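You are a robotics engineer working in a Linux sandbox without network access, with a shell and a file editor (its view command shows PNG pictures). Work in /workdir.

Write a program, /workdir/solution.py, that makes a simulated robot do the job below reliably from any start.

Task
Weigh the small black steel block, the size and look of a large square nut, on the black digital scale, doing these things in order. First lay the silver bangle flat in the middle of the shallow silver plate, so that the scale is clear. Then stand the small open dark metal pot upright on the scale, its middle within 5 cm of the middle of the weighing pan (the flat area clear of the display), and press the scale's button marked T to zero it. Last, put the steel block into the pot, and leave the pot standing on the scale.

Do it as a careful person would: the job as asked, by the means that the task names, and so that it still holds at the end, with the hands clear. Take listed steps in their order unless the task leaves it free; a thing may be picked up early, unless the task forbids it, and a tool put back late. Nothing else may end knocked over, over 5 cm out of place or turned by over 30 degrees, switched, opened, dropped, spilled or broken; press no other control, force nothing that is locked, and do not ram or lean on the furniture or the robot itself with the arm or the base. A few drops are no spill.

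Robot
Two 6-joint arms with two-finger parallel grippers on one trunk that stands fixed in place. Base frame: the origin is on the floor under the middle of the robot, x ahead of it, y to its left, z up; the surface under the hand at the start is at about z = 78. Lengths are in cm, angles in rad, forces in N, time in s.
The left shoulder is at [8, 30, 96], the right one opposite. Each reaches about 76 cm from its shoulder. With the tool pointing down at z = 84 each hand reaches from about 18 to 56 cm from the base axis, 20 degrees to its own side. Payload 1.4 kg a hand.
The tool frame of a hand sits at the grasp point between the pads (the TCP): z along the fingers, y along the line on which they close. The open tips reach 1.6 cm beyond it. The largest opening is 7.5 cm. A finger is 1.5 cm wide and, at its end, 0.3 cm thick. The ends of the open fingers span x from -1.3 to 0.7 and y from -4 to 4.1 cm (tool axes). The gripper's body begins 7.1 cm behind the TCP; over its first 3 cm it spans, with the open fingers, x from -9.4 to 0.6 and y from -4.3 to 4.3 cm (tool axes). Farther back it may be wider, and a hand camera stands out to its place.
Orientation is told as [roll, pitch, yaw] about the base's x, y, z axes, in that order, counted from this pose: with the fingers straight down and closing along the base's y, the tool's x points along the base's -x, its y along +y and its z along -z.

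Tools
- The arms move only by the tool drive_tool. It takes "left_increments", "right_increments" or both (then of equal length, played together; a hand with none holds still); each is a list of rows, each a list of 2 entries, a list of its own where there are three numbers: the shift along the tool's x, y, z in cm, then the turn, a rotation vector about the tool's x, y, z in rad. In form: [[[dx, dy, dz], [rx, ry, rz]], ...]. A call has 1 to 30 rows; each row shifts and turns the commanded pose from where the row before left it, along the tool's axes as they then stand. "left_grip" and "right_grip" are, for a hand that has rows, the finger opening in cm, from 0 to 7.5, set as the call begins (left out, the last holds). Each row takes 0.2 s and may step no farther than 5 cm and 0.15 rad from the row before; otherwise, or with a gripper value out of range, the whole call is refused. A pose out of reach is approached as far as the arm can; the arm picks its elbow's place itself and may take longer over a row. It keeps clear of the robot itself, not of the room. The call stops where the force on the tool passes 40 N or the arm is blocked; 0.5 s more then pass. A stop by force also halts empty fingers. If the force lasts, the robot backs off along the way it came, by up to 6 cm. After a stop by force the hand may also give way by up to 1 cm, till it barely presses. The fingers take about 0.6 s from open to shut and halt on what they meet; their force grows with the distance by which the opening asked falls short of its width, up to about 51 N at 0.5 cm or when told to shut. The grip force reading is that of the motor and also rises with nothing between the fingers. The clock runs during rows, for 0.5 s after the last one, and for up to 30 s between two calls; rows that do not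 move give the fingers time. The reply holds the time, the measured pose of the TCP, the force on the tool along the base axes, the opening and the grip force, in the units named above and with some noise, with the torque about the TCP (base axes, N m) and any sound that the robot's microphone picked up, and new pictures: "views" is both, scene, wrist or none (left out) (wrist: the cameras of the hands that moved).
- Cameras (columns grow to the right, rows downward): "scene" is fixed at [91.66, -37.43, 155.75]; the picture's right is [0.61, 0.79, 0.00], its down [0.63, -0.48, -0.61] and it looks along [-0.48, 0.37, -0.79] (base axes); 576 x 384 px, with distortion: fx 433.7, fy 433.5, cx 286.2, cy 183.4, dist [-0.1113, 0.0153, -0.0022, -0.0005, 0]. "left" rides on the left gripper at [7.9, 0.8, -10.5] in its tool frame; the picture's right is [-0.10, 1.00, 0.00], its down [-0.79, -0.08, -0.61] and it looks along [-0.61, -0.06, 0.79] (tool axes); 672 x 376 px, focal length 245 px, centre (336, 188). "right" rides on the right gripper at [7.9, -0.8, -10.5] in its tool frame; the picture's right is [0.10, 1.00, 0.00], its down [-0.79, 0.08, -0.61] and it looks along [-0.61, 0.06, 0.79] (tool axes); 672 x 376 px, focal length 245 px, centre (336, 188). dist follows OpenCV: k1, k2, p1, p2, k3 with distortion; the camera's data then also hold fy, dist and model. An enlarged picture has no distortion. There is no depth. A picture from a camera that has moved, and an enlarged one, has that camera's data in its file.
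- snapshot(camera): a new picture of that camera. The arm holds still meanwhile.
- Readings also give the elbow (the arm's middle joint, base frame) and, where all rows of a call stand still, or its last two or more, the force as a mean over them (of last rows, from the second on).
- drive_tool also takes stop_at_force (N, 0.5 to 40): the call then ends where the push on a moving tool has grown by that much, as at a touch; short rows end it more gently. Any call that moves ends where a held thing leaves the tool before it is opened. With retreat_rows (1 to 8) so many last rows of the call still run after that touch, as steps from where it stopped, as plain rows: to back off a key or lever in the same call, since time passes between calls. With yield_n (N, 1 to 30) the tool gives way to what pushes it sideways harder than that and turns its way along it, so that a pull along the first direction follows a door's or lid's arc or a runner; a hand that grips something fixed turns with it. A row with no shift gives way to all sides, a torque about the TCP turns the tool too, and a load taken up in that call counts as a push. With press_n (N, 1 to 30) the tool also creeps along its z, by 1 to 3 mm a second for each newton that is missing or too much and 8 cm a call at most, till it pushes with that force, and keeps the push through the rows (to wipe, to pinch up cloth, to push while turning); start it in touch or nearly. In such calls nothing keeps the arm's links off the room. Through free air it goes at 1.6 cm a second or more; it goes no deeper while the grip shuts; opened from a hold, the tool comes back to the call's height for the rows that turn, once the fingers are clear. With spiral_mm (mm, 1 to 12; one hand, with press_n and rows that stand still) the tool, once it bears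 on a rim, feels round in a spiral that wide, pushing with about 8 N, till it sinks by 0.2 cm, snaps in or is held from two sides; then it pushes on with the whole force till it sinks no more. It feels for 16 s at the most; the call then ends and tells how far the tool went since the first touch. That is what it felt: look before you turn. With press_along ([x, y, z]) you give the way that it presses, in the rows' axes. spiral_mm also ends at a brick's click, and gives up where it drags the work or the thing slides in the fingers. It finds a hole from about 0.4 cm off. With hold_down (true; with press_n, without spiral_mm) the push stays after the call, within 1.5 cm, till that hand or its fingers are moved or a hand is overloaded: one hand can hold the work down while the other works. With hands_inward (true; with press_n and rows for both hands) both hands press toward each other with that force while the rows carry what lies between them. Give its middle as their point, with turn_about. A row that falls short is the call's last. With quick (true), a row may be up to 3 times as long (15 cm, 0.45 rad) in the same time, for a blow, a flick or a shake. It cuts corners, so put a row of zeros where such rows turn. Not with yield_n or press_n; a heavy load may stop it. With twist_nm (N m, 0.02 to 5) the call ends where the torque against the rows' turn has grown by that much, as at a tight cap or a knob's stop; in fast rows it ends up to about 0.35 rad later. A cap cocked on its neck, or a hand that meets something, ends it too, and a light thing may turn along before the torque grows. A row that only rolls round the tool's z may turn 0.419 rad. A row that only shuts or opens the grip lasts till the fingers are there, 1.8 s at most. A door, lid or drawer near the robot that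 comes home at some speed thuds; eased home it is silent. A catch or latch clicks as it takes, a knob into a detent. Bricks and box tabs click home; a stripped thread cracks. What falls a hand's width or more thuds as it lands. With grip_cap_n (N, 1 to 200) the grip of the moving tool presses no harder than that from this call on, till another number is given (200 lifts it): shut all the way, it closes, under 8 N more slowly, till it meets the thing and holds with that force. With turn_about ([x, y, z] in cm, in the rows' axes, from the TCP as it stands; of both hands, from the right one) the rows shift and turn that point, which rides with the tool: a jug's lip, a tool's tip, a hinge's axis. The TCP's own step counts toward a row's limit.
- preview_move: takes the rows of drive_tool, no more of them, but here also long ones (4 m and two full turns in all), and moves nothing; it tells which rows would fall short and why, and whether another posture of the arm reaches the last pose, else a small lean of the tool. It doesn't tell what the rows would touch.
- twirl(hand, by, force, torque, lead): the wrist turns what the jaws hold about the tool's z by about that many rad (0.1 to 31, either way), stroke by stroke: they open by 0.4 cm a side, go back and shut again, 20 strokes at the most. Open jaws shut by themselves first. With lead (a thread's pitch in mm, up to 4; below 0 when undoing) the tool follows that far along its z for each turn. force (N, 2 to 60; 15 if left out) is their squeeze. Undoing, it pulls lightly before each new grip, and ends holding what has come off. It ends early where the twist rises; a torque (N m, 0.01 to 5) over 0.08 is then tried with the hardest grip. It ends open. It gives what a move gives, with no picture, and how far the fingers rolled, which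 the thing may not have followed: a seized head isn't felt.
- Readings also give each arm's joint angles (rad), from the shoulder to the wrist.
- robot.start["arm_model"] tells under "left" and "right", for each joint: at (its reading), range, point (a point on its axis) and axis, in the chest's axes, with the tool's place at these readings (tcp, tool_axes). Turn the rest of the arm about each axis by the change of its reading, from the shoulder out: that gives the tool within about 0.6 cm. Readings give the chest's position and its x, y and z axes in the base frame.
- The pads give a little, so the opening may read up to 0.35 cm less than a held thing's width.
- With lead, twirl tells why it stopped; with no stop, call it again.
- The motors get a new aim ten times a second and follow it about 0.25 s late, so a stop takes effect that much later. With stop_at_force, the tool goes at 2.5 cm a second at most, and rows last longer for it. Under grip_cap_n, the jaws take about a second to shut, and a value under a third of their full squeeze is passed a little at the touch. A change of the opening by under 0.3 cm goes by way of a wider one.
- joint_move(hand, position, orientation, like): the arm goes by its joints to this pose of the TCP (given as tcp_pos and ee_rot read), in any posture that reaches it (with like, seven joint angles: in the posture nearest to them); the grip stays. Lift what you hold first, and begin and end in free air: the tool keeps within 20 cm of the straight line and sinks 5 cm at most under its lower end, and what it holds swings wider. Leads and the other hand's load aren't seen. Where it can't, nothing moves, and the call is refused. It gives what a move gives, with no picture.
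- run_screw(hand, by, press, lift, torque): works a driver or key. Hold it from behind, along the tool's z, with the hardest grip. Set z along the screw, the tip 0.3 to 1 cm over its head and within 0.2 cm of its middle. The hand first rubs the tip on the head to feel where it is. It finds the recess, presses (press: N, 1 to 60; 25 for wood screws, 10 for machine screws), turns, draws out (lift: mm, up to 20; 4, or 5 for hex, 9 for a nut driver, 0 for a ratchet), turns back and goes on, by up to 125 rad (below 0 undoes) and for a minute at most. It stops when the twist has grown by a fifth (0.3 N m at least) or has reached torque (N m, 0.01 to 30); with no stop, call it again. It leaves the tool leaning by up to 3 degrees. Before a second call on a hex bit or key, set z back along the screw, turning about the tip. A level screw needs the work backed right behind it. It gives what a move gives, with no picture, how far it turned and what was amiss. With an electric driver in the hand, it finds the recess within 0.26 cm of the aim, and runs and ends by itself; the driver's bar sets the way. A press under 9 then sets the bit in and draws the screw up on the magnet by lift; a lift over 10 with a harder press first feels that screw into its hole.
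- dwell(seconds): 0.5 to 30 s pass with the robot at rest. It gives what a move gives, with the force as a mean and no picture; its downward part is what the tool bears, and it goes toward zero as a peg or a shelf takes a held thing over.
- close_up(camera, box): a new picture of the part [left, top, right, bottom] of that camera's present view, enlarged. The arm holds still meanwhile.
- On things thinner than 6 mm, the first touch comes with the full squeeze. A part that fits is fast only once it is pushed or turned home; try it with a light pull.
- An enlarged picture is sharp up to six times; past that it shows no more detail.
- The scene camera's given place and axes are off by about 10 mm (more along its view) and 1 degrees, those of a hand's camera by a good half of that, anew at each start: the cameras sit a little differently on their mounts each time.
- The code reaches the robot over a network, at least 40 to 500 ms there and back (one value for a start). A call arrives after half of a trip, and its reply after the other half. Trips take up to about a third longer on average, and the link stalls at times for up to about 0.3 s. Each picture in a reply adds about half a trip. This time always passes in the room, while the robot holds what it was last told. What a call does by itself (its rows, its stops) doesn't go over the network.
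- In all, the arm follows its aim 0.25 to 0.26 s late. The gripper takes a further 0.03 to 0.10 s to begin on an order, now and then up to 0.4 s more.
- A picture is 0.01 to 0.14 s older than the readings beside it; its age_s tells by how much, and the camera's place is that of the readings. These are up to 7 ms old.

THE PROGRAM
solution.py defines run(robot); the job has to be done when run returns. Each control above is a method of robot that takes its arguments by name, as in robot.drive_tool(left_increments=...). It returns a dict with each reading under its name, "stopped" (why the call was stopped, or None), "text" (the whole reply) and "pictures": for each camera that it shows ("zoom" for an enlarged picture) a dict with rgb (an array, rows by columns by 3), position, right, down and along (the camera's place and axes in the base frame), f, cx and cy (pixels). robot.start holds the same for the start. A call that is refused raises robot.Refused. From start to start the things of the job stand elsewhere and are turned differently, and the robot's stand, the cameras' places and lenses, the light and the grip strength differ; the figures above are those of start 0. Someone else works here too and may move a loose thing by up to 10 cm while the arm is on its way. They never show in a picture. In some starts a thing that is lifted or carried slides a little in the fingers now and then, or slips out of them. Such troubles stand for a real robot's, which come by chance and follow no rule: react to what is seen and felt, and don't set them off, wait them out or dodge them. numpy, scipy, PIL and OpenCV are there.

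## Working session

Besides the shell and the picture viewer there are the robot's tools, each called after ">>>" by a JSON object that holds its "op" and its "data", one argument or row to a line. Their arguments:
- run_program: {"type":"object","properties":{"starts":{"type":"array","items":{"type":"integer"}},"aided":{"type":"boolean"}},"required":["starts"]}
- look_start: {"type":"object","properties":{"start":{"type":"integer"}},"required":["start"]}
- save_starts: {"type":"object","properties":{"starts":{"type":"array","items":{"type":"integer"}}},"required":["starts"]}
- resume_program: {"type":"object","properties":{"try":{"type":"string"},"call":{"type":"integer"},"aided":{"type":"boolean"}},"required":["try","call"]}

Start 0 reads:
time_s: 0.0
left_tcp_pos: [30.54, 30.0, 102.57]
left_ee_rot: [0.007, 0.002, -0.01]
left_force: [-0.3, -0.9, 0.7]
left_torque: [0.02, 0.02, -0.01]
left_grip_width: 7.5
left_grip_force: 0.1
left_joint angles: [0.005, 0.08, 0.0, 1.56, 1.503, 1.578, -0.005]
left_elbow: [10.07, 29.92, 122.5]
right_tcp_pos: [27.25, -19.0, 102.57]
right_ee_rot: [0.0, 0.01, 0.0]
right_force: [-0.2, -0.1, -0.3]
right_torque: [0.01, -0.03, -0.02]
right_grip_width: 7.5
right_grip_force: 0.1
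right_joint angles: [0.403, 0.047, 0.0, 1.597, 1.506, 1.566, 0.401]
right_elbow: [9.23, -28.51, 122.51]
chest position: [0.0, 0.01, 95.98]
chest axes: [[1.0, -0.0002, 0.0], [0.0002, 1.0, 0.0], [0.0, 0.0, 1.0]]
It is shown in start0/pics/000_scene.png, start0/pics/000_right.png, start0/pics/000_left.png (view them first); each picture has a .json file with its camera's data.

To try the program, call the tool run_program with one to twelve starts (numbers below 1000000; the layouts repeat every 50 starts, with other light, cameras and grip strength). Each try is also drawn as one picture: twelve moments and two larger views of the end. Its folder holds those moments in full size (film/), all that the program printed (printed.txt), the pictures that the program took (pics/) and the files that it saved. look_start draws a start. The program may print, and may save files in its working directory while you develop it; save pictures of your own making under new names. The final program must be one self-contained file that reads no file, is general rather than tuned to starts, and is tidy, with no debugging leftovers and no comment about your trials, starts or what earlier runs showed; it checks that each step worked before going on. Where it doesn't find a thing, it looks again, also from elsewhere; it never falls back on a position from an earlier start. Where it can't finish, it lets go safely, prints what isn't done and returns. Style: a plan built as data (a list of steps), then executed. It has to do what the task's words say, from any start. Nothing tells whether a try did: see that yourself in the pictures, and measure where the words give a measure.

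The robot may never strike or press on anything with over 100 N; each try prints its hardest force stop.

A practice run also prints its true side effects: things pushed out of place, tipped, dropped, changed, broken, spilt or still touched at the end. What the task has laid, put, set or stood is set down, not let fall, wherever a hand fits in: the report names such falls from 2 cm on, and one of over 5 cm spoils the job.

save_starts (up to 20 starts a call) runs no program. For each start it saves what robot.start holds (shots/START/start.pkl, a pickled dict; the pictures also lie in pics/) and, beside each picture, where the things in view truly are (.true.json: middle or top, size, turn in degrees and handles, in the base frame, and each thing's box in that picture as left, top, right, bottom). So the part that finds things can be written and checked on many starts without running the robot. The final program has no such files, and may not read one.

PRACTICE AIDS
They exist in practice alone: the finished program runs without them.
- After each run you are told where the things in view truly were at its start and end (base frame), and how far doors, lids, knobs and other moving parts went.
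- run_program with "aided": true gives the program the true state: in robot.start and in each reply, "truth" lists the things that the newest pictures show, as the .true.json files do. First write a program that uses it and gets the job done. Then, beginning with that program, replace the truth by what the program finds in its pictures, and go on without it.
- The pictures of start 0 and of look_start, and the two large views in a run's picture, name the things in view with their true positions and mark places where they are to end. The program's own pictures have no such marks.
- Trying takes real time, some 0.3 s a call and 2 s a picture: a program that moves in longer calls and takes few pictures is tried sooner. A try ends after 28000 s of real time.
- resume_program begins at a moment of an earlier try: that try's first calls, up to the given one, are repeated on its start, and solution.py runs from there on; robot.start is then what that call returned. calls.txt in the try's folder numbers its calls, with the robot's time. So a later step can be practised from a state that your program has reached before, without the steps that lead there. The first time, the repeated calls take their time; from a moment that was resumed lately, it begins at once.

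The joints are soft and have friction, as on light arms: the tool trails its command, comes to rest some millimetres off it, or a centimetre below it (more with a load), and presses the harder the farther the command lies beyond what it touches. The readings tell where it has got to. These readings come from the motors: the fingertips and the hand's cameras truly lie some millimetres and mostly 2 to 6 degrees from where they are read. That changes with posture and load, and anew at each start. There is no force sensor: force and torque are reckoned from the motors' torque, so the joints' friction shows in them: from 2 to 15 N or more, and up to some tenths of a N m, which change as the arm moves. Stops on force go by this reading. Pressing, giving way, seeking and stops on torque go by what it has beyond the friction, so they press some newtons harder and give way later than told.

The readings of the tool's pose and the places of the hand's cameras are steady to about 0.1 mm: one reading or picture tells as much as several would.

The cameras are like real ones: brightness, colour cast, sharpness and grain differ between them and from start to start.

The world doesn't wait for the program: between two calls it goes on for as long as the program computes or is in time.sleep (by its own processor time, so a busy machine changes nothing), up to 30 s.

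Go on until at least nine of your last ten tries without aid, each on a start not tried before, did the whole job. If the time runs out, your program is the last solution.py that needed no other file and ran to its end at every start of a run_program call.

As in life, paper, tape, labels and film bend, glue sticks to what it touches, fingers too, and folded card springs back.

```bash
cd /workdir; ls -laR . | head -50; cat start0/pics/*.json; nproc; free -g; python3 -c "import numpy, scipy, cv2, PIL; print(numpy.__version__, scipy.__version__, cv2.__version__, PIL.__version__)"; pip list 2>/dev/null
```

```text
.:
total 16
drwxr-xr-x  4 agent agent 4096 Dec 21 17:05 .
drwxr-xr-x 22 root  root  4096 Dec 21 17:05 ..
drwxr-xr-x  2 agent agent 4096 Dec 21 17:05 pics
drwxr-xr-x  3 agent agent 4096 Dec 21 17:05 start0

./pics:
total 8
drwxr-xr-x 2 agent agent 4096 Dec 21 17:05 .
drwxr-xr-x 4 agent agent 4096 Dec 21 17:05 ..

./start0:
total 12
drwxr-xr-x 3 agent agent 4096 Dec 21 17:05 .
drwxr-xr-x 4 agent agent 4096 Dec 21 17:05 ..
drwxr-xr-x 2 agent agent 4096 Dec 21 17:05 pics

./start0/pics:
total 976
drwxr-xr-x 2 agent agent   4096 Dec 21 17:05 .
drwxr-xr-x 3 agent agent   4096 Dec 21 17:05 ..
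-rw-r--r-- 1 agent agent    195 Jan  1  1970 000_left.json
-rw-r--r-- 1 agent agent 321993 Jan  1  1970 000_left.png
-rw-r--r-- 1 agent agent    195 Jan  1  1970 000_right.json
-rw-r--r-- 1 agent agent 353383 Jan  1  1970 000_right.png
-rw-r--r-- 1 agent agent    275 Jan  1  1970 000_scene.json
-rw-r--r-- 1 agent agent 298935 Jan  1  1970 000_scene.png
{"position": [22.56, 30.72, 113.06], "right": [0.1076, 0.9942, 0.0048], "down": [0.7874, -0.0881, 0.6101], "along": [0.607, -0.0618, -0.7923], "f": 245.4, "cx": 336.0, "cy": 188.0, "age_s": 0.05}{"position": [19.61, -19.75, 113.15], "right": [-0.098, 0.9952, 0.001], "down": [0.7942, 0.0776, 0.6028], "along": [0.5998, 0.0598, -0.7979], "f": 245.4, "cx": 336.0, "cy": 188.0, "age_s": 0.033}{"position": [91.66, -37.43, 155.75], "right": [0.6093, 0.793, 0.0], "down": [0.6279, -0.4825, -0.6107], "along": [-0.4843, 0.3721, -0.7919], "f": 433.7, "cx": 286.2, "cy": 183.4, "fy": 433.5, "dist": [-0.1113, 0.0153, -0.0022, -0.0005, 0], "model": "radial", "age_s": 0.027}2
               total        used        free      shared  buff/cache   available
Mem:               3           0           3           0           0           3
Swap:              0           0           0
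2.3.5 1.16.1 4.12.0 12.3.0
```

View /workdir/start0/pics/000_scene.png

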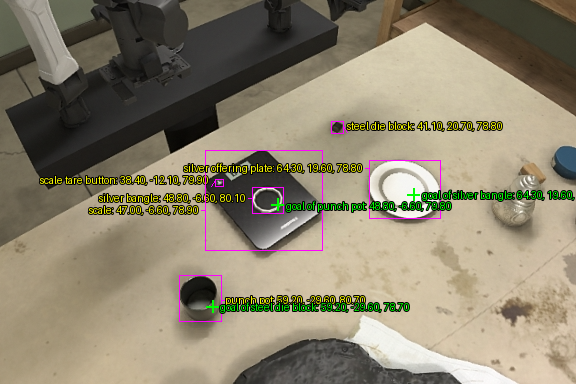

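View /workdir/start0/pics/000_right.png

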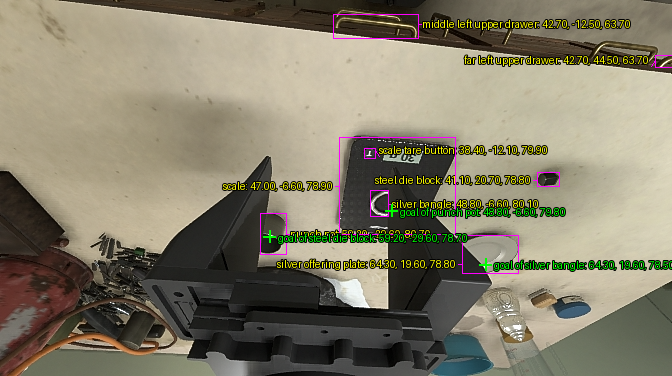

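View /workdir/start0/pics/000_left.png

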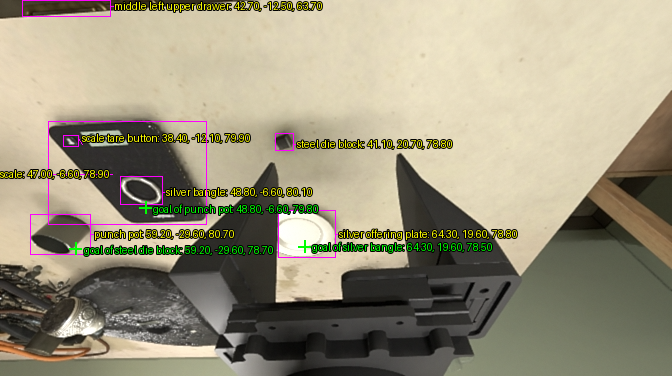

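>>> {"op": "save_starts", "data": {
  "starts": [0,1,2,3,4,5,6,7,8,9,10,11,12,13,14,15,16,17,18,19]
}}

```text
shots/0: start.pkl, pics/000_scene.true.json, pics/000_right.true.json, pics/000_left.true.json
shots/1: start.pkl, pics/000_scene.true.json, pics/000_right.true.json, pics/000_left.true.json
shots/2: start.pkl, pics/000_scene.true.json, pics/000_right.true.json, pics/000_left.true.json
shots/3: start.pkl, pics/000_scene.true.json, pics/000_right.true.json, pics/000_left.true.json
shots/4: start.pkl, pics/000_scene.true.json, pics/000_right.true.json, pics/000_left.true.json
shots/5: start.pkl, pics/000_scene.true.json, pics/000_right.true.json, pics/000_left.true.json
shots/6: start.pkl, pics/000_scene.true.json, pics/000_right.true.json, pics/000_left.true.json
shots/7: start.pkl, pics/000_scene.true.json, pics/000_right.true.json, pics/000_left.true.json
shots/8: start.pkl, pics/000_scene.true.json, pics/000_right.true.json, pics/000_left.true.json
shots/9: start.pkl, pics/000_scene.true.json, pics/000_right.true.json, pics/000_left.true.json
shots/10: start.pkl, pics/000_scene.true.json, pics/000_right.true.json, pics/000_left.true.json
shots/11: start.pkl, pics/000_scene.true.json, pics/000_right.true.json, pics/000_left.true.json
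shots/12: start.pkl, pics/000_scene.true.json, pics/000_right.true.json, pics/000_left.true.json
shots/13: start.pkl, pics/000_scene.true.json, pics/000_right.true.json, pics/000_left.true.json
shots/14: start.pkl, pics/000_scene.true.json, pics/000_right.true.json, pics/000_left.true.json
shots/15: start.pkl, pics/000_scene.true.json, pics/000_right.true.json, pics/000_left.true.json
shots/16: start.pkl, pics/000_scene.true.json, pics/000_right.true.json, pics/000_left.true.json
shots/17: start.pkl, pics/000_scene.true.json, pics/000_right.true.json, pics/000_left.true.json
shots/18: start.pkl, pics/000_scene.true.json, pics/000_right.true.json, pics/000_left.true.json
shots/19: start.pkl, pics/000_scene.true.json, pics/000_right.true.json, pics/000_left.true.json
```

```bash
cd /workdir; ls shots/0 shots/0/pics; cat shots/0/pics/000_scene.true.json; echo; cat shots/0/pics/000_right.true.json; python3 -c "
import pickle
s=pickle.load(open('shots/0/start.pkl','rb'))
for k,v in s.items():
    if k=='pictures':
        for c,p in v.items():
            print(c,{kk:(vv.shape if kk=='rgb' else vv) for kk,vv in p.items()})
    else: print(repr(k),repr(v))
"
```

```text
shots/0:
pics
start.pkl

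shots/0/pics:
000_left.json
000_left.png
000_left.true.json
000_right.json
000_right.png
000_right.true.json
000_scene.json
000_scene.png
000_scene.true.json
{"time_s": 0.0, "things": [{"name": "silver bangle", "centre": [48.8, -6.6, 80.1], "size": [7.0, 7.0, 1.0], "yaw": -90.0, "tilt": 0, "foot_top_z": [79.7, 80.6], "box": [252, 187, 283, 213]}, {"name": "silver plate", "top": [64.3, 19.6, 78.5], "size": [8.0, 8.0], "yaw": -101.0}, {"name": "punch pot", "centre": [59.2, -29.6, 80.7], "size": [6.6, 6.6, 5.5], "yaw": -70.0, "tilt": 0, "foot_top_z": [78.0, 83.5], "box": [179, 275, 221, 321]}, {"name": "scale pan", "top": [48.8, -6.6, 79.8], "size": [14.6, 14.0], "yaw": -90.0}, {"name": "scale tare button", "centre": [38.4, -12.1, 79.9], "handles": [[38.4, -12.1, 80.1]], "moves": "slides", "axis": [0.0, 0.0, -1.0], "now": -0.0, "shut_open": [0.0, 0.2], "box": [215, 179, 223, 186]}, {"name": "steel die block", "centre": [41.1, 20.7, 78.8], "size": [2.3, 1.9, 1.6], "yaw": 106.0, "tilt": 0, "foot_top_z": [78.0, 79.6], "box": [331, 121, 343, 133]}, {"name": "scale", "centre": [47.0, -6.6, 78.9], "size": [17.0, 22.0, 1.8], "yaw": -90.0, "tilt": 0, "foot_top_z": [78.0, 79.8], "box": [205, 150, 322, 250]}, {"name": "middle left upper drawer", "centre": [42.7, -12.5, 63.7], "handles": [[22.4, -12.5, 66.3]], "moves": "slides", "axis": [-1.0, 0.0, 0.0], "now": 0.0, "shut_open": [0.0, 34.0]}, {"name": "silver offering plate", "centre": [64.3, 19.6, 78.8], "size": [16.0, 16.0, 1.6], "yaw": -101.0, "tilt": 0, "foot_top_z": [78.0, 79.6], "box": [369, 160, 440, 218]}, {"name": "far left upper drawer", "centre": [42.7, 44.5, 63.7], "handles": [[22.4, 44.5, 66.3]], "moves": "slides", "axis": [-1.0, 0.0, 0.0], "now": 0.0, "shut_open": [0.0, 34.0]}]}
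{"time_s": 0.0, "things": [{"name": "silver bangle", "centre": [48.8, -6.6, 80.1], "size": [7.0, 7.0, 1.0], "yaw": -90.0, "tilt": 0, "foot_top_z": [79.7, 80.6], "box": [370, 190, 388, 216]}, {"name": "silver plate", "top": [64.3, 19.6, 78.5], "size": [8.0, 8.0], "yaw": -101.0}, {"name": "punch pot", "centre": [59.2, -29.6, 80.7], "size": [6.6, 6.6, 5.5], "yaw": -70.0, "tilt": 0, "foot_top_z": [78.0, 83.5], "box": [260, 213, 286, 254]}, {"name": "scale pan", "top": [48.8, -6.6, 79.8], "size": [14.6, 14.0], "yaw": -90.0}, {"name": "scale tare button", "centre": [38.4, -12.1, 79.9], "handles": [[38.4, -12.1, 80.1]], "moves": "slides", "axis": [0.0, 0.0, -1.0], "now": -0.0, "shut_open": [0.0, 0.2], "box": [364, 148, 375, 158]}, {"name": "steel die block", "centre": [41.1, 20.7, 78.8], "size": [2.3, 1.9, 1.6], "yaw": 106.0, "tilt": 0, "foot_top_z": [78.0, 79.6], "box": [537, 172, 559, 186]}, {"name": "scale", "centre": [47.0, -6.6, 78.9], "size": [17.0, 22.0, 1.8], "yaw": -90.0, "tilt": 0, "foot_top_z": [78.0, 79.8], "box": [339, 137, 455, 234]}, {"name": "middle left upper drawer", "centre": [42.7, -12.5, 63.7], "handles": [[22.4, -12.5, 66.3]], "moves": "slides", "axis": [-1.0, 0.0, 0.0], "now": 0.0, "shut_open": [0.0, 34.0], "box": [333, 14, 418, 38]}, {"name": "silver offering plate", "centre": [64.3, 19.6, 78.8], "size": [16.0, 16.0, 1.6], "yaw": -101.0, "tilt": 0, "foot_top_z": [78.0, 79.6], "box": [462, 235, 518, 273]}, {"name": "far left upper drawer", "centre": [42.7, 44.5, 63.7], "handles": [[22.4, 44.5, 66.3]], "moves": "slides", "axis": [-1.0, 0.0, 0.0], "now": 0.0, "shut_open": [0.0, 34.0], "box": [655, 55, 672, 67]}]}'stopped' None
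'text' 'time_s: 0.0\nleft_tcp_pos: [30.54, 30.0, 102.57]\nleft_ee_rot: [0.007, 0.002, -0.01]\nleft_force: [-0.3, -0.9, 0.7]\nleft_torque: [0.02, 0.02, -0.01]\nleft_grip_width: 7.5\nleft_grip_force: 0.1\nleft_joint angles: [0.005, 0.08, 0.0, 1.56, 1.503, 1.578, -0.005]\nleft_elbow: [10.07, 29.92, 122.5]\nright_tcp_pos: [27.25, -19.0, 102.57]\nright_ee_rot: [0.0, 0.01, 0.0]\nright_force: [-0.2, -0.1, -0.3]\nright_torque: [0.01, -0.03, -0.02]\nright_grip_width: 7.5\nright_grip_force: 0.1\nright_joint angles: [0.403, 0.047, 0.0, 1.597, 1.506, 1.566, 0.401]\nright_elbow: [9.23, -28.51, 122.51]\nchest position: [0.0, 0.01, 95.98]\nchest axes: [[1.0, -0.0002, 0.0], [0.0002, 1.0, 0.0], [0.0, 0.0, 1.0]]'
'time_s' 0.0
'left_tcp_pos' [30.54, 30.0, 102.57]
'left_ee_rot' [0.007, 0.002, -0.01]
'left_force' [-0.3, -0.9, 0.7]
'left_torque' [0.02, 0.02, -0.01]
'left_grip_width' 7.5
'left_grip_force' 0.1
'left_joint angles' [0.005, 0.08, 0.0, 1.56, 1.503, 1.578, -0.005]
'left_elbow' [10.07, 29.92, 122.5]
'right_tcp_pos' [27.25, -19.0, 102.57]
'right_ee_rot' [0.0, 0.01, 0.0]
'right_force' [-0.2, -0.1, -0.3]
'right_torque' [0.01, -0.03, -0.02]
'right_grip_width' 7.5
'right_grip_force' 0.1
'right_joint angles' [0.403, 0.047, 0.0, 1.597, 1.506, 1.566, 0.401]
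'right_elbow' [9.23, -28.51, 122.51]
'chest position' [0.0, 0.01, 95.98]
'chest axes' [[1.0, -0.0002, 0.0], [0.0002, 1.0, 0.0], [0.0, 0.0, 1.0]]
scene {'position': array([ 91.66, -37.43, 155.75]), 'right': array([0.6093, 0.793 , 0.    ]), 'down': array([ 0.6279, -0.4825, -0.6107]), 'along': array([-0.4843,  0.3721, -0.7919]), 'f': 433.7, 'cx': 286.2, 'cy': 183.4, 'fy': 433.5, 'dist': array([-0.1113,  0.0153, -0.0022, -0.0005,  0.    ]), 'model': 'radial', 'age_s': 0.027, 'rgb': (384, 576, 3)}
right {'position': array([ 19.61, -19.75, 113.15]), 'right': array([-0.098 ,  0.9952,  0.001 ]), 'down': array([0.7942, 0.0776, 0.6028]), 'along': array([ 0.5998,  0.0598, -0.7979]), 'f': 245.4, 'cx': 336.0, 'cy': 188.0, 'age_s': 0.033, 'rgb': (376, 672, 3)}
left {'position': array([ 22.56,  30.72, 113.06]), 'right': array([0.1076, 0.9942, 0.0048]), 'down': array([ 0.7874, -0.0881,  0.6101]), 'along': array([ 0.607 , -0.0618, -0.7923]), 'f': 245.4, 'cx': 336.0, 'cy': 188.0, 'age_s': 0.05, 'rgb': (376, 672, 3)}
'arm_model' {'left': {'at': [0.00454, 0.07976, 0.0, 1.56015, 1.50255, 1.57708, -0.00506], 'range': [[-2.58309, 3.01942], [-1.53589, 2.05949], [0.0, 0.0], [0.03491, 3.05433], [-1.53589, 1.53589], [0.03491, 3.10669], [-2.05949, 2.05949]], 'point': [[6.0, 30.0, -4.09], [8.0, 29.99, 0.0], [8.0, 29.99, 0.0], [10.1, 29.98, 26.32], [34.96, 29.87, 30.61], [38.9, 29.85, 23.2], [34.95, 29.89, 19.68]], 'axis': [[0.0, 0.0, -1.0], [0.0046, 1.0, 0.0], [0.0, 0.0, 0.0], [0.0046, 1.0, 0.0], [0.0046, 1.0, 0.0], [1.0, -0.0046, -0.001], [0.001, -0.0063, 1.0]], 'slides': [False, False, False, False, False, False, False], 'tcp': [30.54, 30.01, 6.58], 'tool_axes': [[-1.0, 0.0096, 0.0011], [0.0096, 0.9999, 0.0063], [-0.001, 0.0063, -1.0]]}, 'right': {'at': [0.40247, 0.04782, 0.0, 1.59715, 1.50639, 1.56573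, 0.40143], 'range': [[-2.58309, 3.01942], [-1.53589, 2.05949], [0.0, 0.0], [0.03491, 3.05433], [-1.53589, 1.53589], [0.03491, 3.10669], [-2.05949, 2.05949]], 'point': [[6.0, -30.0, -4.09], [7.84, -29.21, 0.0], [7.84, -29.21, 0.0], [9.0, -28.72, 26.37], [31.89, -18.98, 30.54], [35.46, -17.46, 23.1], [31.79, -19.01, 19.61]], 'axis': [[0.0, 0.0, 1.0], [-0.3916, 0.9201, 0.0], [0.0, 0.0, 0.0], [-0.3916, 0.9201, 0.0], [-0.3916, 0.9201, 0.0], [-0.9201, -0.3916, 0.0097], [-0.0109, 0.0008, -0.9999]], 'slides': [False, False, False, False, False, False, False], 'tcp': [27.24, -19.0, 6.56], 'tool_axes': [[-0.9999, -0.0009, 0.0109], [-0.0009, 1.0, 0.0009], [-0.0109, 0.0008, -0.9999]]}}
```

```bash
cd /workdir; mkdir -p dev; cat > dev/tab.py <<'E'
import json,pickle,glob,sys
for i in sorted(int(p.split('/')[1]) for p in glob.glob('shots/*')):
    th={}
    for c in ['left','right','scene']:
        for t in json.load(open(f'shots/{i}/pics/000_{c}.true.json'))['things']: th[t['name']]=t
    s=pickle.load(open(f'shots/{i}/start.pkl','rb'))
    print(i,'L',s['left_tcp_pos'],'R',s['right_tcp_pos'],'cam',s['pictures']['scene']['position'],s['pictures']['scene']['f'],s['pictures']['scene']['rgb'].shape, s['chest position'])
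    for n,t in th.items():
        if 'drawer' in n: continue
        print('    ',n,t.get('centre',t.get('top')),t.get('size'),t.get('yaw'),t.get('foot_top_z'))
E
python3 dev/tab.py
python3 -c "
from PIL import Image
for k in range(2):
  W=Image.new('RGB',(576*3,384*4))
  for j in range(12):
    i=k*12+j
    if i<20: W.paste(Image.open(f'shots/{i}/pics/000_scene.png'),(576*(j%3),384*(j//3)))
  W.save(f'dev/m{k}.png')
"
```

```text
0 L [30.54, 30.0, 102.57] R [27.25, -19.0, 102.57] cam [ 91.66 -37.43 155.75] 433.7 (384, 576, 3) [0.0, 0.01, 95.98]
     silver bangle [48.8, -6.6, 80.1] [7.0, 7.0, 1.0] -90.0 [79.7, 80.6]
     silver plate [64.3, 19.6, 78.5] [8.0, 8.0] -101.0 None
     punch pot [59.2, -29.6, 80.7] [6.6, 6.6, 5.5] -70.0 [78.0, 83.5]
     scale pan [48.8, -6.6, 79.8] [14.6, 14.0] -90.0 None
     scale tare button [38.4, -12.1, 79.9] None None None
     steel die block [41.1, 20.7, 78.8] [2.3, 1.9, 1.6] 106.0 [78.0, 79.6]
     scale [47.0, -6.6, 78.9] [17.0, 22.0, 1.8] -90.0 [78.0, 79.8]
     silver offering plate [64.3, 19.6, 78.8] [16.0, 16.0, 1.6] -101.0 [78.0, 79.6]
1 L [25.99, 8.53, 102.66] R [29.48, -16.34, 102.93] cam [ 79.29 -65.21 138.09] 429.2 (384, 576, 3) [-0.01, -0.0, 95.99]
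     silver bangle [58.7, 0.0, 80.1] [7.0, 7.0, 1.0] -90.0 [79.7, 80.6]
     silver plate [66.2, 26.5, 78.5] [8.0, 8.0] -174.0 None
     punch pot [60.9, -27.6, 80.7] [6.6, 6.6, 5.5] -164.0 [78.0, 83.5]
     scale pan [58.7, 0.0, 79.8] [14.6, 14.0] -90.0 None
     scale tare button [48.3, -5.5, 79.9] None None None
     steel die block [45.1, 24.7, 78.8] [2.3, 1.9, 1.6] -41.0 [78.0, 79.6]
     scale [56.9, 0.0, 78.9] [17.0, 22.0, 1.8] -90.0 [78.0, 79.8]
2 L [26.03, 7.88, 102.67] R [28.27, -17.18, 102.6] cam [ 81.12 -19.52 157.07] 426.1 (384, 576, 3) [-0.0, 0.01, 96.0]
     silver bangle [37.8, -5.0, 80.1] [7.0, 7.0, 1.0] -90.0 [79.7, 80.6]
     silver plate [45.0, 24.1, 78.5] [8.0, 8.0] 162.0 None
     punch pot [50.3, -19.2, 80.7] [6.6, 6.6, 5.5] -172.0 [78.0, 83.5]
     scale pan [37.8, -5.0, 79.8] [14.6, 14.0] -90.0 None
     scale tare button [27.4, -10.5, 79.9] None None None
     steel die block [24.2, 11.0, 78.8] [2.3, 1.9, 1.6] -86.0 [78.0, 79.6]
     scale [36.0, -5.0, 78.9] [17.0, 22.0, 1.8] -90.0 [78.0, 79.8]
     silver offering plate [45.0, 24.1, 78.8] [16.0, 16.0, 1.6] 162.0 [78.0, 79.6]
3 L [30.6, 30.21, 102.68] R [27.45, -28.15, 102.58] cam [ 83.08  24.86 165.38] 415.1 (384, 576, 3) [-0.02, -0.0, 96.01]
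     silver bangle [48.8, -20.1, 80.1] [7.0, 7.0, 1.0] -90.0 [79.7, 80.6]
     silver plate [66.6, 3.2, 78.5] [8.0, 8.0] -54.0 None
     punch pot [45.4, -42.3, 80.7] [6.6, 6.6, 5.5] 129.0 [78.0, 83.5]
     scale pan [48.8, -20.1, 79.8] [14.6, 14.0] -90.0 None
     scale tare button [38.4, -25.6, 79.9] None None None
     steel die block [27.7, -10.1, 78.8] [2.3, 1.9, 1.6] -158.0 [78.0, 79.6]
     scale [47.0, -20.1, 78.9] [17.0, 22.0, 1.8] -90.0 [78.0, 79.8]
4 L [30.59, 30.22, 102.47] R [32.22, -23.23, 102.51] cam [ 87.61  23.75 158.65] 433.3 (384, 576, 3) [0.01, 0.01, 96.01]
     silver bangle [48.8, -9.6, 80.1] [7.0, 7.0, 1.0] -90.0 [79.7, 80.6]
     silver plate [57.8, 11.5, 78.5] [8.0, 8.0] 118.0 None
     punch pot [52.4, -26.5, 80.7] [6.6, 6.6, 5.5] 40.0 [78.0, 83.5]
     scale pan [48.8, -9.6, 79.8] [14.6, 14.0] -90.0 None
     scale tare button [38.4, -15.1, 79.9] None None None
     steel die block [36.4, 16.6, 78.8] [2.3, 1.9, 1.6] -140.0 [78.0, 79.6]
     scale [47.0, -9.6, 78.9] [17.0, 22.0, 1.8] -90.0 [78.0, 79.8]
     silver offering plate [57.8, 11.5, 78.8] [16.0, 16.0, 1.6] 118.0 [78.0, 79.6]
5 L [29.01, 16.67, 102.65] R [25.43, -9.68, 102.64] cam [ 68.84 -40.66 150.07] 414.2 (384, 576, 3) [0.01, -0.01, 96.0]
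     silver bangle [31.5, 0.0, 80.1] [7.0, 7.0, 1.0] -90.0 [79.7, 80.6]
     silver plate [42.0, 32.6, 78.5] [8.0, 8.0] -13.0 None
     punch pot [42.5, -18.1, 80.7] [6.6, 6.6, 5.5] 141.0 [78.0, 83.5]
     scale pan [31.5, 0.0, 79.8] [14.6, 14.0] -90.0 None
     scale tare button [21.1, -5.5, 79.9] None None None
     steel die block [20.8, 17.6, 78.8] [2.3, 1.9, 1.6] -97.0 [78.0, 79.6]
     scale [29.7, 0.0, 78.9] [17.0, 22.0, 1.8] -90.0 [78.0, 79.8]
     silver offering plate [42.0, 32.6, 78.8] [16.0, 16.0, 1.6] -13.0 [78.0, 79.6]
6 L [30.55, 29.95, 102.53] R [24.76, -11.33, 102.65] cam [ 99.6    6.26 148.32] 448.2 (384, 576, 3) [-0.01, -0.01, 96.01]
     silver bangle [51.5, -5.0, 80.1] [7.0, 7.0, 1.0] -90.0 [79.7, 80.6]
     silver plate [57.6, 22.8, 78.5] [8.0, 8.0] 22.0 None
     punch pot [54.4, -20.0, 80.7] [6.6, 6.6, 5.5] -91.0 [78.0, 83.5]
     scale pan [51.5, -5.0, 79.8] [14.6, 14.0] -90.0 None
     scale tare button [41.1, -10.5, 79.9] None None None
     steel die block [30.3, 3.7, 78.8] [2.3, 1.9, 1.6] -87.0 [78.0, 79.6]
     scale [49.7, -5.0, 78.9] [17.0, 22.0, 1.8] -90.0 [78.0, 79.8]
     silver offering plate [57.6, 22.8, 78.8] [16.0, 16.0, 1.6] 22.0 [78.0, 79.6]
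7 L [28.4, 17.27, 102.64] R [25.65, -9.63, 102.63] cam [ 97.45   2.24 192.06] 488.0 (384, 576, 3) [0.01, -0.01, 96.02]
     silver bangle [40.2, 5.0, 80.1] [7.0, 7.0, 1.0] -90.0 [79.7, 80.6]
     silver plate [45.7, 36.8, 78.5] [8.0, 8.0] -64.0 None
     punch pot [43.9, -13.7, 80.7] [6.6, 6.6, 5.5] -51.0 [78.0, 83.5]
     scale pan [40.2, 5.0, 79.8] [14.6, 14.0] -90.0 None
     scale tare button [29.8, -0.5, 79.9] None None None
     steel die block [33.2, 16.9, 78.8] [2.3, 1.9, 1.6] -2.0 [78.0, 79.6]
     scale [38.4, 5.0, 78.9] [17.0, 22.0, 1.8] -90.0 [78.0, 79.8]
     silver offering plate [45.7, 36.8, 78.8] [16.0, 16.0, 1.6] -64.0 [78.0, 79.6]
8 L [30.62, 29.98, 102.67] R [29.34, -26.31, 102.6] cam [115.32   7.31 141.71] 442.8 (384, 576, 3) [0.0, 0.0, 95.99]
     silver bangle [48.8, -13.1, 80.1] [7.0, 7.0, 1.0] -90.0 [79.7, 80.6]
     silver plate [53.8, 14.9, 78.5] [8.0, 8.0] 27.0 None
     punch pot [57.4, -42.8, 80.7] [6.6, 6.6, 5.5] 80.0 [78.0, 83.5]
     scale pan [48.8, -13.1, 79.8] [14.6, 14.0] -90.0 None
     scale tare button [38.4, -18.6, 79.9] None None None
     steel die block [39.2, 3.7, 78.8] [2.3, 1.9, 1.6] -151.0 [78.0, 79.6]
     scale [47.0, -13.1, 78.9] [17.0, 22.0, 1.8] -90.0 [78.0, 79.8]
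     silver offering plate [53.8, 14.9, 78.8] [16.0, 16.0, 1.6] 27.0 [78.0, 79.6]
9 L [30.63, 30.08, 102.55] R [27.73, -18.54, 102.6] cam [ 87.08  -9.28 163.51] 488.0 (384, 576, 3) [0.0, -0.0, 95.99]
     silver bangle [55.2, -10.0, 80.1] [7.0, 7.0, 1.0] -90.0 [79.7, 80.6]
     silver plate [54.6, 21.9, 78.5] [8.0, 8.0] -173.0 None
     punch pot [53.7, -28.1, 80.7] [6.6, 6.6, 5.5] 87.0 [78.0, 83.5]
     scale pan [55.2, -10.0, 79.8] [14.6, 14.0] -90.0 None
     scale tare button [44.8, -15.5, 79.9] None None None
     steel die block [44.2, 9.4, 78.8] [2.3, 1.9, 1.6] 85.0 [78.0, 79.6]
     silver offering plate [54.6, 21.9, 78.8] [16.0, 16.0, 1.6] -173.0 [78.0, 79.6]
     scale [53.4, -10.0, 78.9] [17.0, 22.0, 1.8] -90.0 [78.0, 79.8]
10 L [30.64, 29.97, 102.63] R [27.85, -18.28, 102.65] cam [ 46.56 -63.07 155.61] 386.2 (384, 576, 3) [-0.0, -0.0, 96.01]
     silver bangle [48.8, -13.7, 80.1] [7.0, 7.0, 1.0] -90.0 [79.7, 80.6]
     silver plate [55.3, 17.6, 78.5] [8.0, 8.0] 80.0 None
     punch pot [43.3, -35.8, 80.7] [6.6, 6.6, 5.5] 20.0 [78.0, 83.5]
     scale pan [48.8, -13.7, 79.8] [14.6, 14.0] -90.0 None
     scale tare button [38.4, -19.2, 79.9] None None None
     steel die block [36.3, 15.6, 78.8] [2.3, 1.9, 1.6] -169.0 [78.0, 79.6]
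     scale [47.0, -13.7, 78.9] [17.0, 22.0, 1.8] -90.0 [78.0, 79.8]
     silver offering plate [55.3, 17.6, 78.8] [16.0, 16.0, 1.6] 80.0 [78.0, 79.6]
11 L [29.3, 16.34, 102.65] R [24.53, -11.69, 102.59] cam [ 94.33  41.81 152.03] 473.4 (384, 576, 3) [-0.01, -0.02, 95.99]
     silver bangle [54.8, 0.0, 80.1] [7.0, 7.0, 1.0] -90.0 [79.7, 80.6]
     silver plate [61.1, 19.3, 78.5] [8.0, 8.0] -101.0 None
     punch pot [68.5, -15.6, 80.7] [6.6, 6.6, 5.5] 80.0 [78.0, 83.5]
     scale pan [54.8, 0.0, 79.8] [14.6, 14.0] -90.0 None
     scale tare button [44.4, -5.5, 79.9] None None None
     steel die block [44.5, 27.1, 78.8] [2.3, 1.9, 1.6] 138.0 [78.0, 79.6]
     scale [53.0, 0.0, 78.9] [17.0, 22.0, 1.8] -90.0 [78.0, 79.8]
     silver offering plate [61.1, 19.3, 78.8] [16.0, 16.0, 1.6] -101.0 [78.0, 79.6]
12 L [28.3, 18.0, 102.6] R [25.03, -10.68, 102.64] cam [101.75   9.82 145.53] 477.0 (384, 576, 3) [-0.01, 0.01, 96.0]
     silver bangle [35.1, 0.0, 80.1] [7.0, 7.0, 1.0] -90.0 [79.7, 80.6]
     silver plate [45.0, 32.8, 78.5] [8.0, 8.0] 52.0 None
     punch pot [54.8, -12.5, 80.7] [6.6, 6.6, 5.5] 131.0 [78.0, 83.5]
     scale pan [35.1, 0.0, 79.8] [14.6, 14.0] -90.0 None
     scale tare button [24.7, -5.5, 79.9] None None None
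     steel die block [22.5, 21.1, 78.8] [2.3, 1.9, 1.6] 1.0 [78.0, 79.6]
     scale [33.3, 0.0, 78.9] [17.0, 22.0, 1.8] -90.0 [78.0, 79.8]
     silver offering plate [45.0, 32.8, 78.8] [16.0, 16.0, 1.6] 52.0 [78.0, 79.6]
13 L [30.56, 30.02, 102.95] R [29.85, -15.57, 102.94] cam [1.2022e+02 1.0000e-02 1.6532e+02] 488.0 (384, 576, 3) [0.0, -0.01, 96.01]
     silver bangle [35.1, -5.0, 80.1] [7.0, 7.0, 1.0] -90.0 [79.7, 80.6]
     silver plate [38.7, 28.6, 78.5] [8.0, 8.0] 104.0 None
     punch pot [38.7, -28.4, 80.7] [6.6, 6.6, 5.5] 94.0 [78.0, 83.5]
     scale pan [35.1, -5.0, 79.8] [14.6, 14.0] -90.0 None
     scale tare button [24.7, -10.5, 79.9] None None None
     steel die block [26.8, 8.6, 78.8] [2.3, 1.9, 1.6] -100.0 [78.0, 79.6]
     silver offering plate [38.7, 28.6, 78.8] [16.0, 16.0, 1.6] 104.0 [78.0, 79.6]
     scale [33.3, -5.0, 78.9] [17.0, 22.0, 1.8] -90.0 [78.0, 79.8]
     finished hollow crown [69.3, 36.0, 84.1] [8.3, 8.3, 12.3] -90.0 [78.0, 90.3]
14 L [25.33, 9.99, 102.66] R [25.83, -8.44, 102.68] cam [110.18   2.   180.08] 488.0 (384, 576, 3) [-0.0, 0.01, 96.0]
     silver bangle [41.8, 0.0, 80.1] [7.0, 7.0, 1.0] -90.0 [79.7, 80.6]
     silver plate [44.5, 29.6, 78.5] [8.0, 8.0] -139.0 None
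     punch pot [42.6, -19.2, 80.7] [6.6, 6.6, 5.5] 131.0 [78.0, 83.5]
     scale pan [41.8, 0.0, 79.8] [14.6, 14.0] -90.0 None
     scale tare button [31.4, -5.5, 79.9] None None None
     steel die block [33.7, 12.1, 78.8] [2.3, 1.9, 1.6] 65.0 [78.0, 79.6]
     scale [40.0, 0.0, 78.9] [17.0, 22.0, 1.8] -90.0 [78.0, 79.8]
     silver offering plate [44.5, 29.6, 78.8] [16.0, 16.0, 1.6] -139.0 [78.0, 79.6]
15 L [25.19, 10.38, 102.65] R [25.3, -10.46, 102.64] cam [103.82 -16.45 153.96] 431.5 (384, 576, 3) [-0.01, -0.01, 95.98]
     silver bangle [48.8, 0.5, 80.1] [7.0, 7.0, 1.0] -90.0 [79.7, 80.6]
     silver plate [55.5, 22.6, 78.5] [8.0, 8.0] 132.0 None
     punch pot [67.8, -18.6, 80.7] [6.6, 6.6, 5.5] -131.0 [78.0, 83.5]
     scale pan [48.8, 0.5, 79.8] [14.6, 14.0] -90.0 None
     scale tare button [38.4, -5.0, 79.9] None None None
     steel die block [28.2, 11.2, 78.8] [2.3, 1.9, 1.6] -15.0 [78.0, 79.6]
     scale [47.0, 0.5, 78.9] [17.0, 22.0, 1.8] -90.0 [78.0, 79.8]
     silver offering plate [55.5, 22.6, 78.8] [16.0, 16.0, 1.6] 132.0 [78.0, 79.6]
16 L [26.04, 8.65, 102.76] R [27.23, -18.99, 102.67] cam [111.3  -18.58 140.73] 486.2 (384, 576, 3) [0.01, 0.02, 96.01]
     silver bangle [57.5, -5.0, 80.1] [7.0, 7.0, 1.0] -90.0 [79.7, 80.6]
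     silver plate [49.6, 22.8, 78.5] [8.0, 8.0] 109.0 None
     punch pot [61.8, -23.7, 80.7] [6.6, 6.6, 5.5] -120.0 [78.0, 83.5]
     scale pan [57.5, -5.0, 79.8] [14.6, 14.0] -90.0 None
     scale tare button [47.1, -10.5, 79.9] None None None
     steel die block [55.9, 7.1, 78.8] [2.3, 1.9, 1.6] 97.0 [78.0, 79.6]
     silver offering plate [49.6, 22.8, 78.8] [16.0, 16.0, 1.6] 109.0 [78.0, 79.6]
     scale [55.7, -5.0, 78.9] [17.0, 22.0, 1.8] -90.0 [78.0, 79.8]
17 L [30.63, 30.14, 102.63] R [29.45, -26.23, 102.61] cam [ 97.26   3.55 163.19] 411.7 (384, 576, 3) [0.01, 0.02, 96.0]
     silver bangle [48.8, -8.7, 80.1] [7.0, 7.0, 1.0] -90.0 [79.7, 80.6]
     silver plate [66.6, 10.9, 78.5] [8.0, 8.0] 105.0 None
     punch pot [55.3, -37.6, 80.7] [6.6, 6.6, 5.5] 124.0 [78.0, 83.5]
     scale pan [48.8, -8.7, 79.8] [14.6, 14.0] -90.0 None
     scale tare button [38.4, -14.2, 79.9] None None None
     steel die block [39.7, 7.2, 78.8] [2.3, 1.9, 1.6] 1.0 [78.0, 79.6]
     scale [47.0, -8.7, 78.9] [17.0, 22.0, 1.8] -90.0 [78.0, 79.8]
18 L [30.02, 14.54, 102.67] R [25.61, -9.94, 102.67] cam [135.9   22.62 158.89] 488.0 (384, 576, 3) [-0.01, 0.0, 95.99]
     silver bangle [43.2, 0.0, 80.1] [7.0, 7.0, 1.0] -90.0 [79.7, 80.6]
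     silver plate [53.1, 33.4, 78.5] [8.0, 8.0] -111.0 None
     punch pot [58.9, -5.9, 80.7] [6.6, 6.6, 5.5] -60.0 [78.0, 83.5]
     scale pan [43.2, 0.0, 79.8] [14.6, 14.0] -90.0 None
     scale tare button [32.8, -5.5, 79.9] None None None
     steel die block [41.0, 15.1, 78.8] [2.3, 1.9, 1.6] -179.0 [78.0, 79.6]
     scale [41.4, 0.0, 78.9] [17.0, 22.0, 1.8] -90.0 [78.0, 79.8]
     silver offering plate [53.1, 33.4, 78.8] [16.0, 16.0, 1.6] -111.0 [78.0, 79.6]
19 L [25.26, 10.4, 102.62] R [29.87, -14.82, 102.68] cam [103.04  25.33 151.02] 407.3 (384, 576, 3) [0.0, 0.02, 96.0]
     silver bangle [52.0, 0.0, 80.1] [7.0, 7.0, 1.0] -90.0 [79.7, 80.6]
     silver plate [60.5, 28.8, 78.5] [8.0, 8.0] -109.0 None
     punch pot [58.0, -29.6, 80.7] [6.6, 6.6, 5.5] -14.0 [78.0, 83.5]
     scale pan [52.0, 0.0, 79.8] [14.6, 14.0] -90.0 None
     scale tare button [41.6, -5.5, 79.9] None None None
     steel die block [28.0, 18.9, 78.8] [2.3, 1.9, 1.6] 165.0 [78.0, 79.6]
     scale [50.2, 0.0, 78.9] [17.0, 22.0, 1.8] -90.0 [78.0, 79.8]
```

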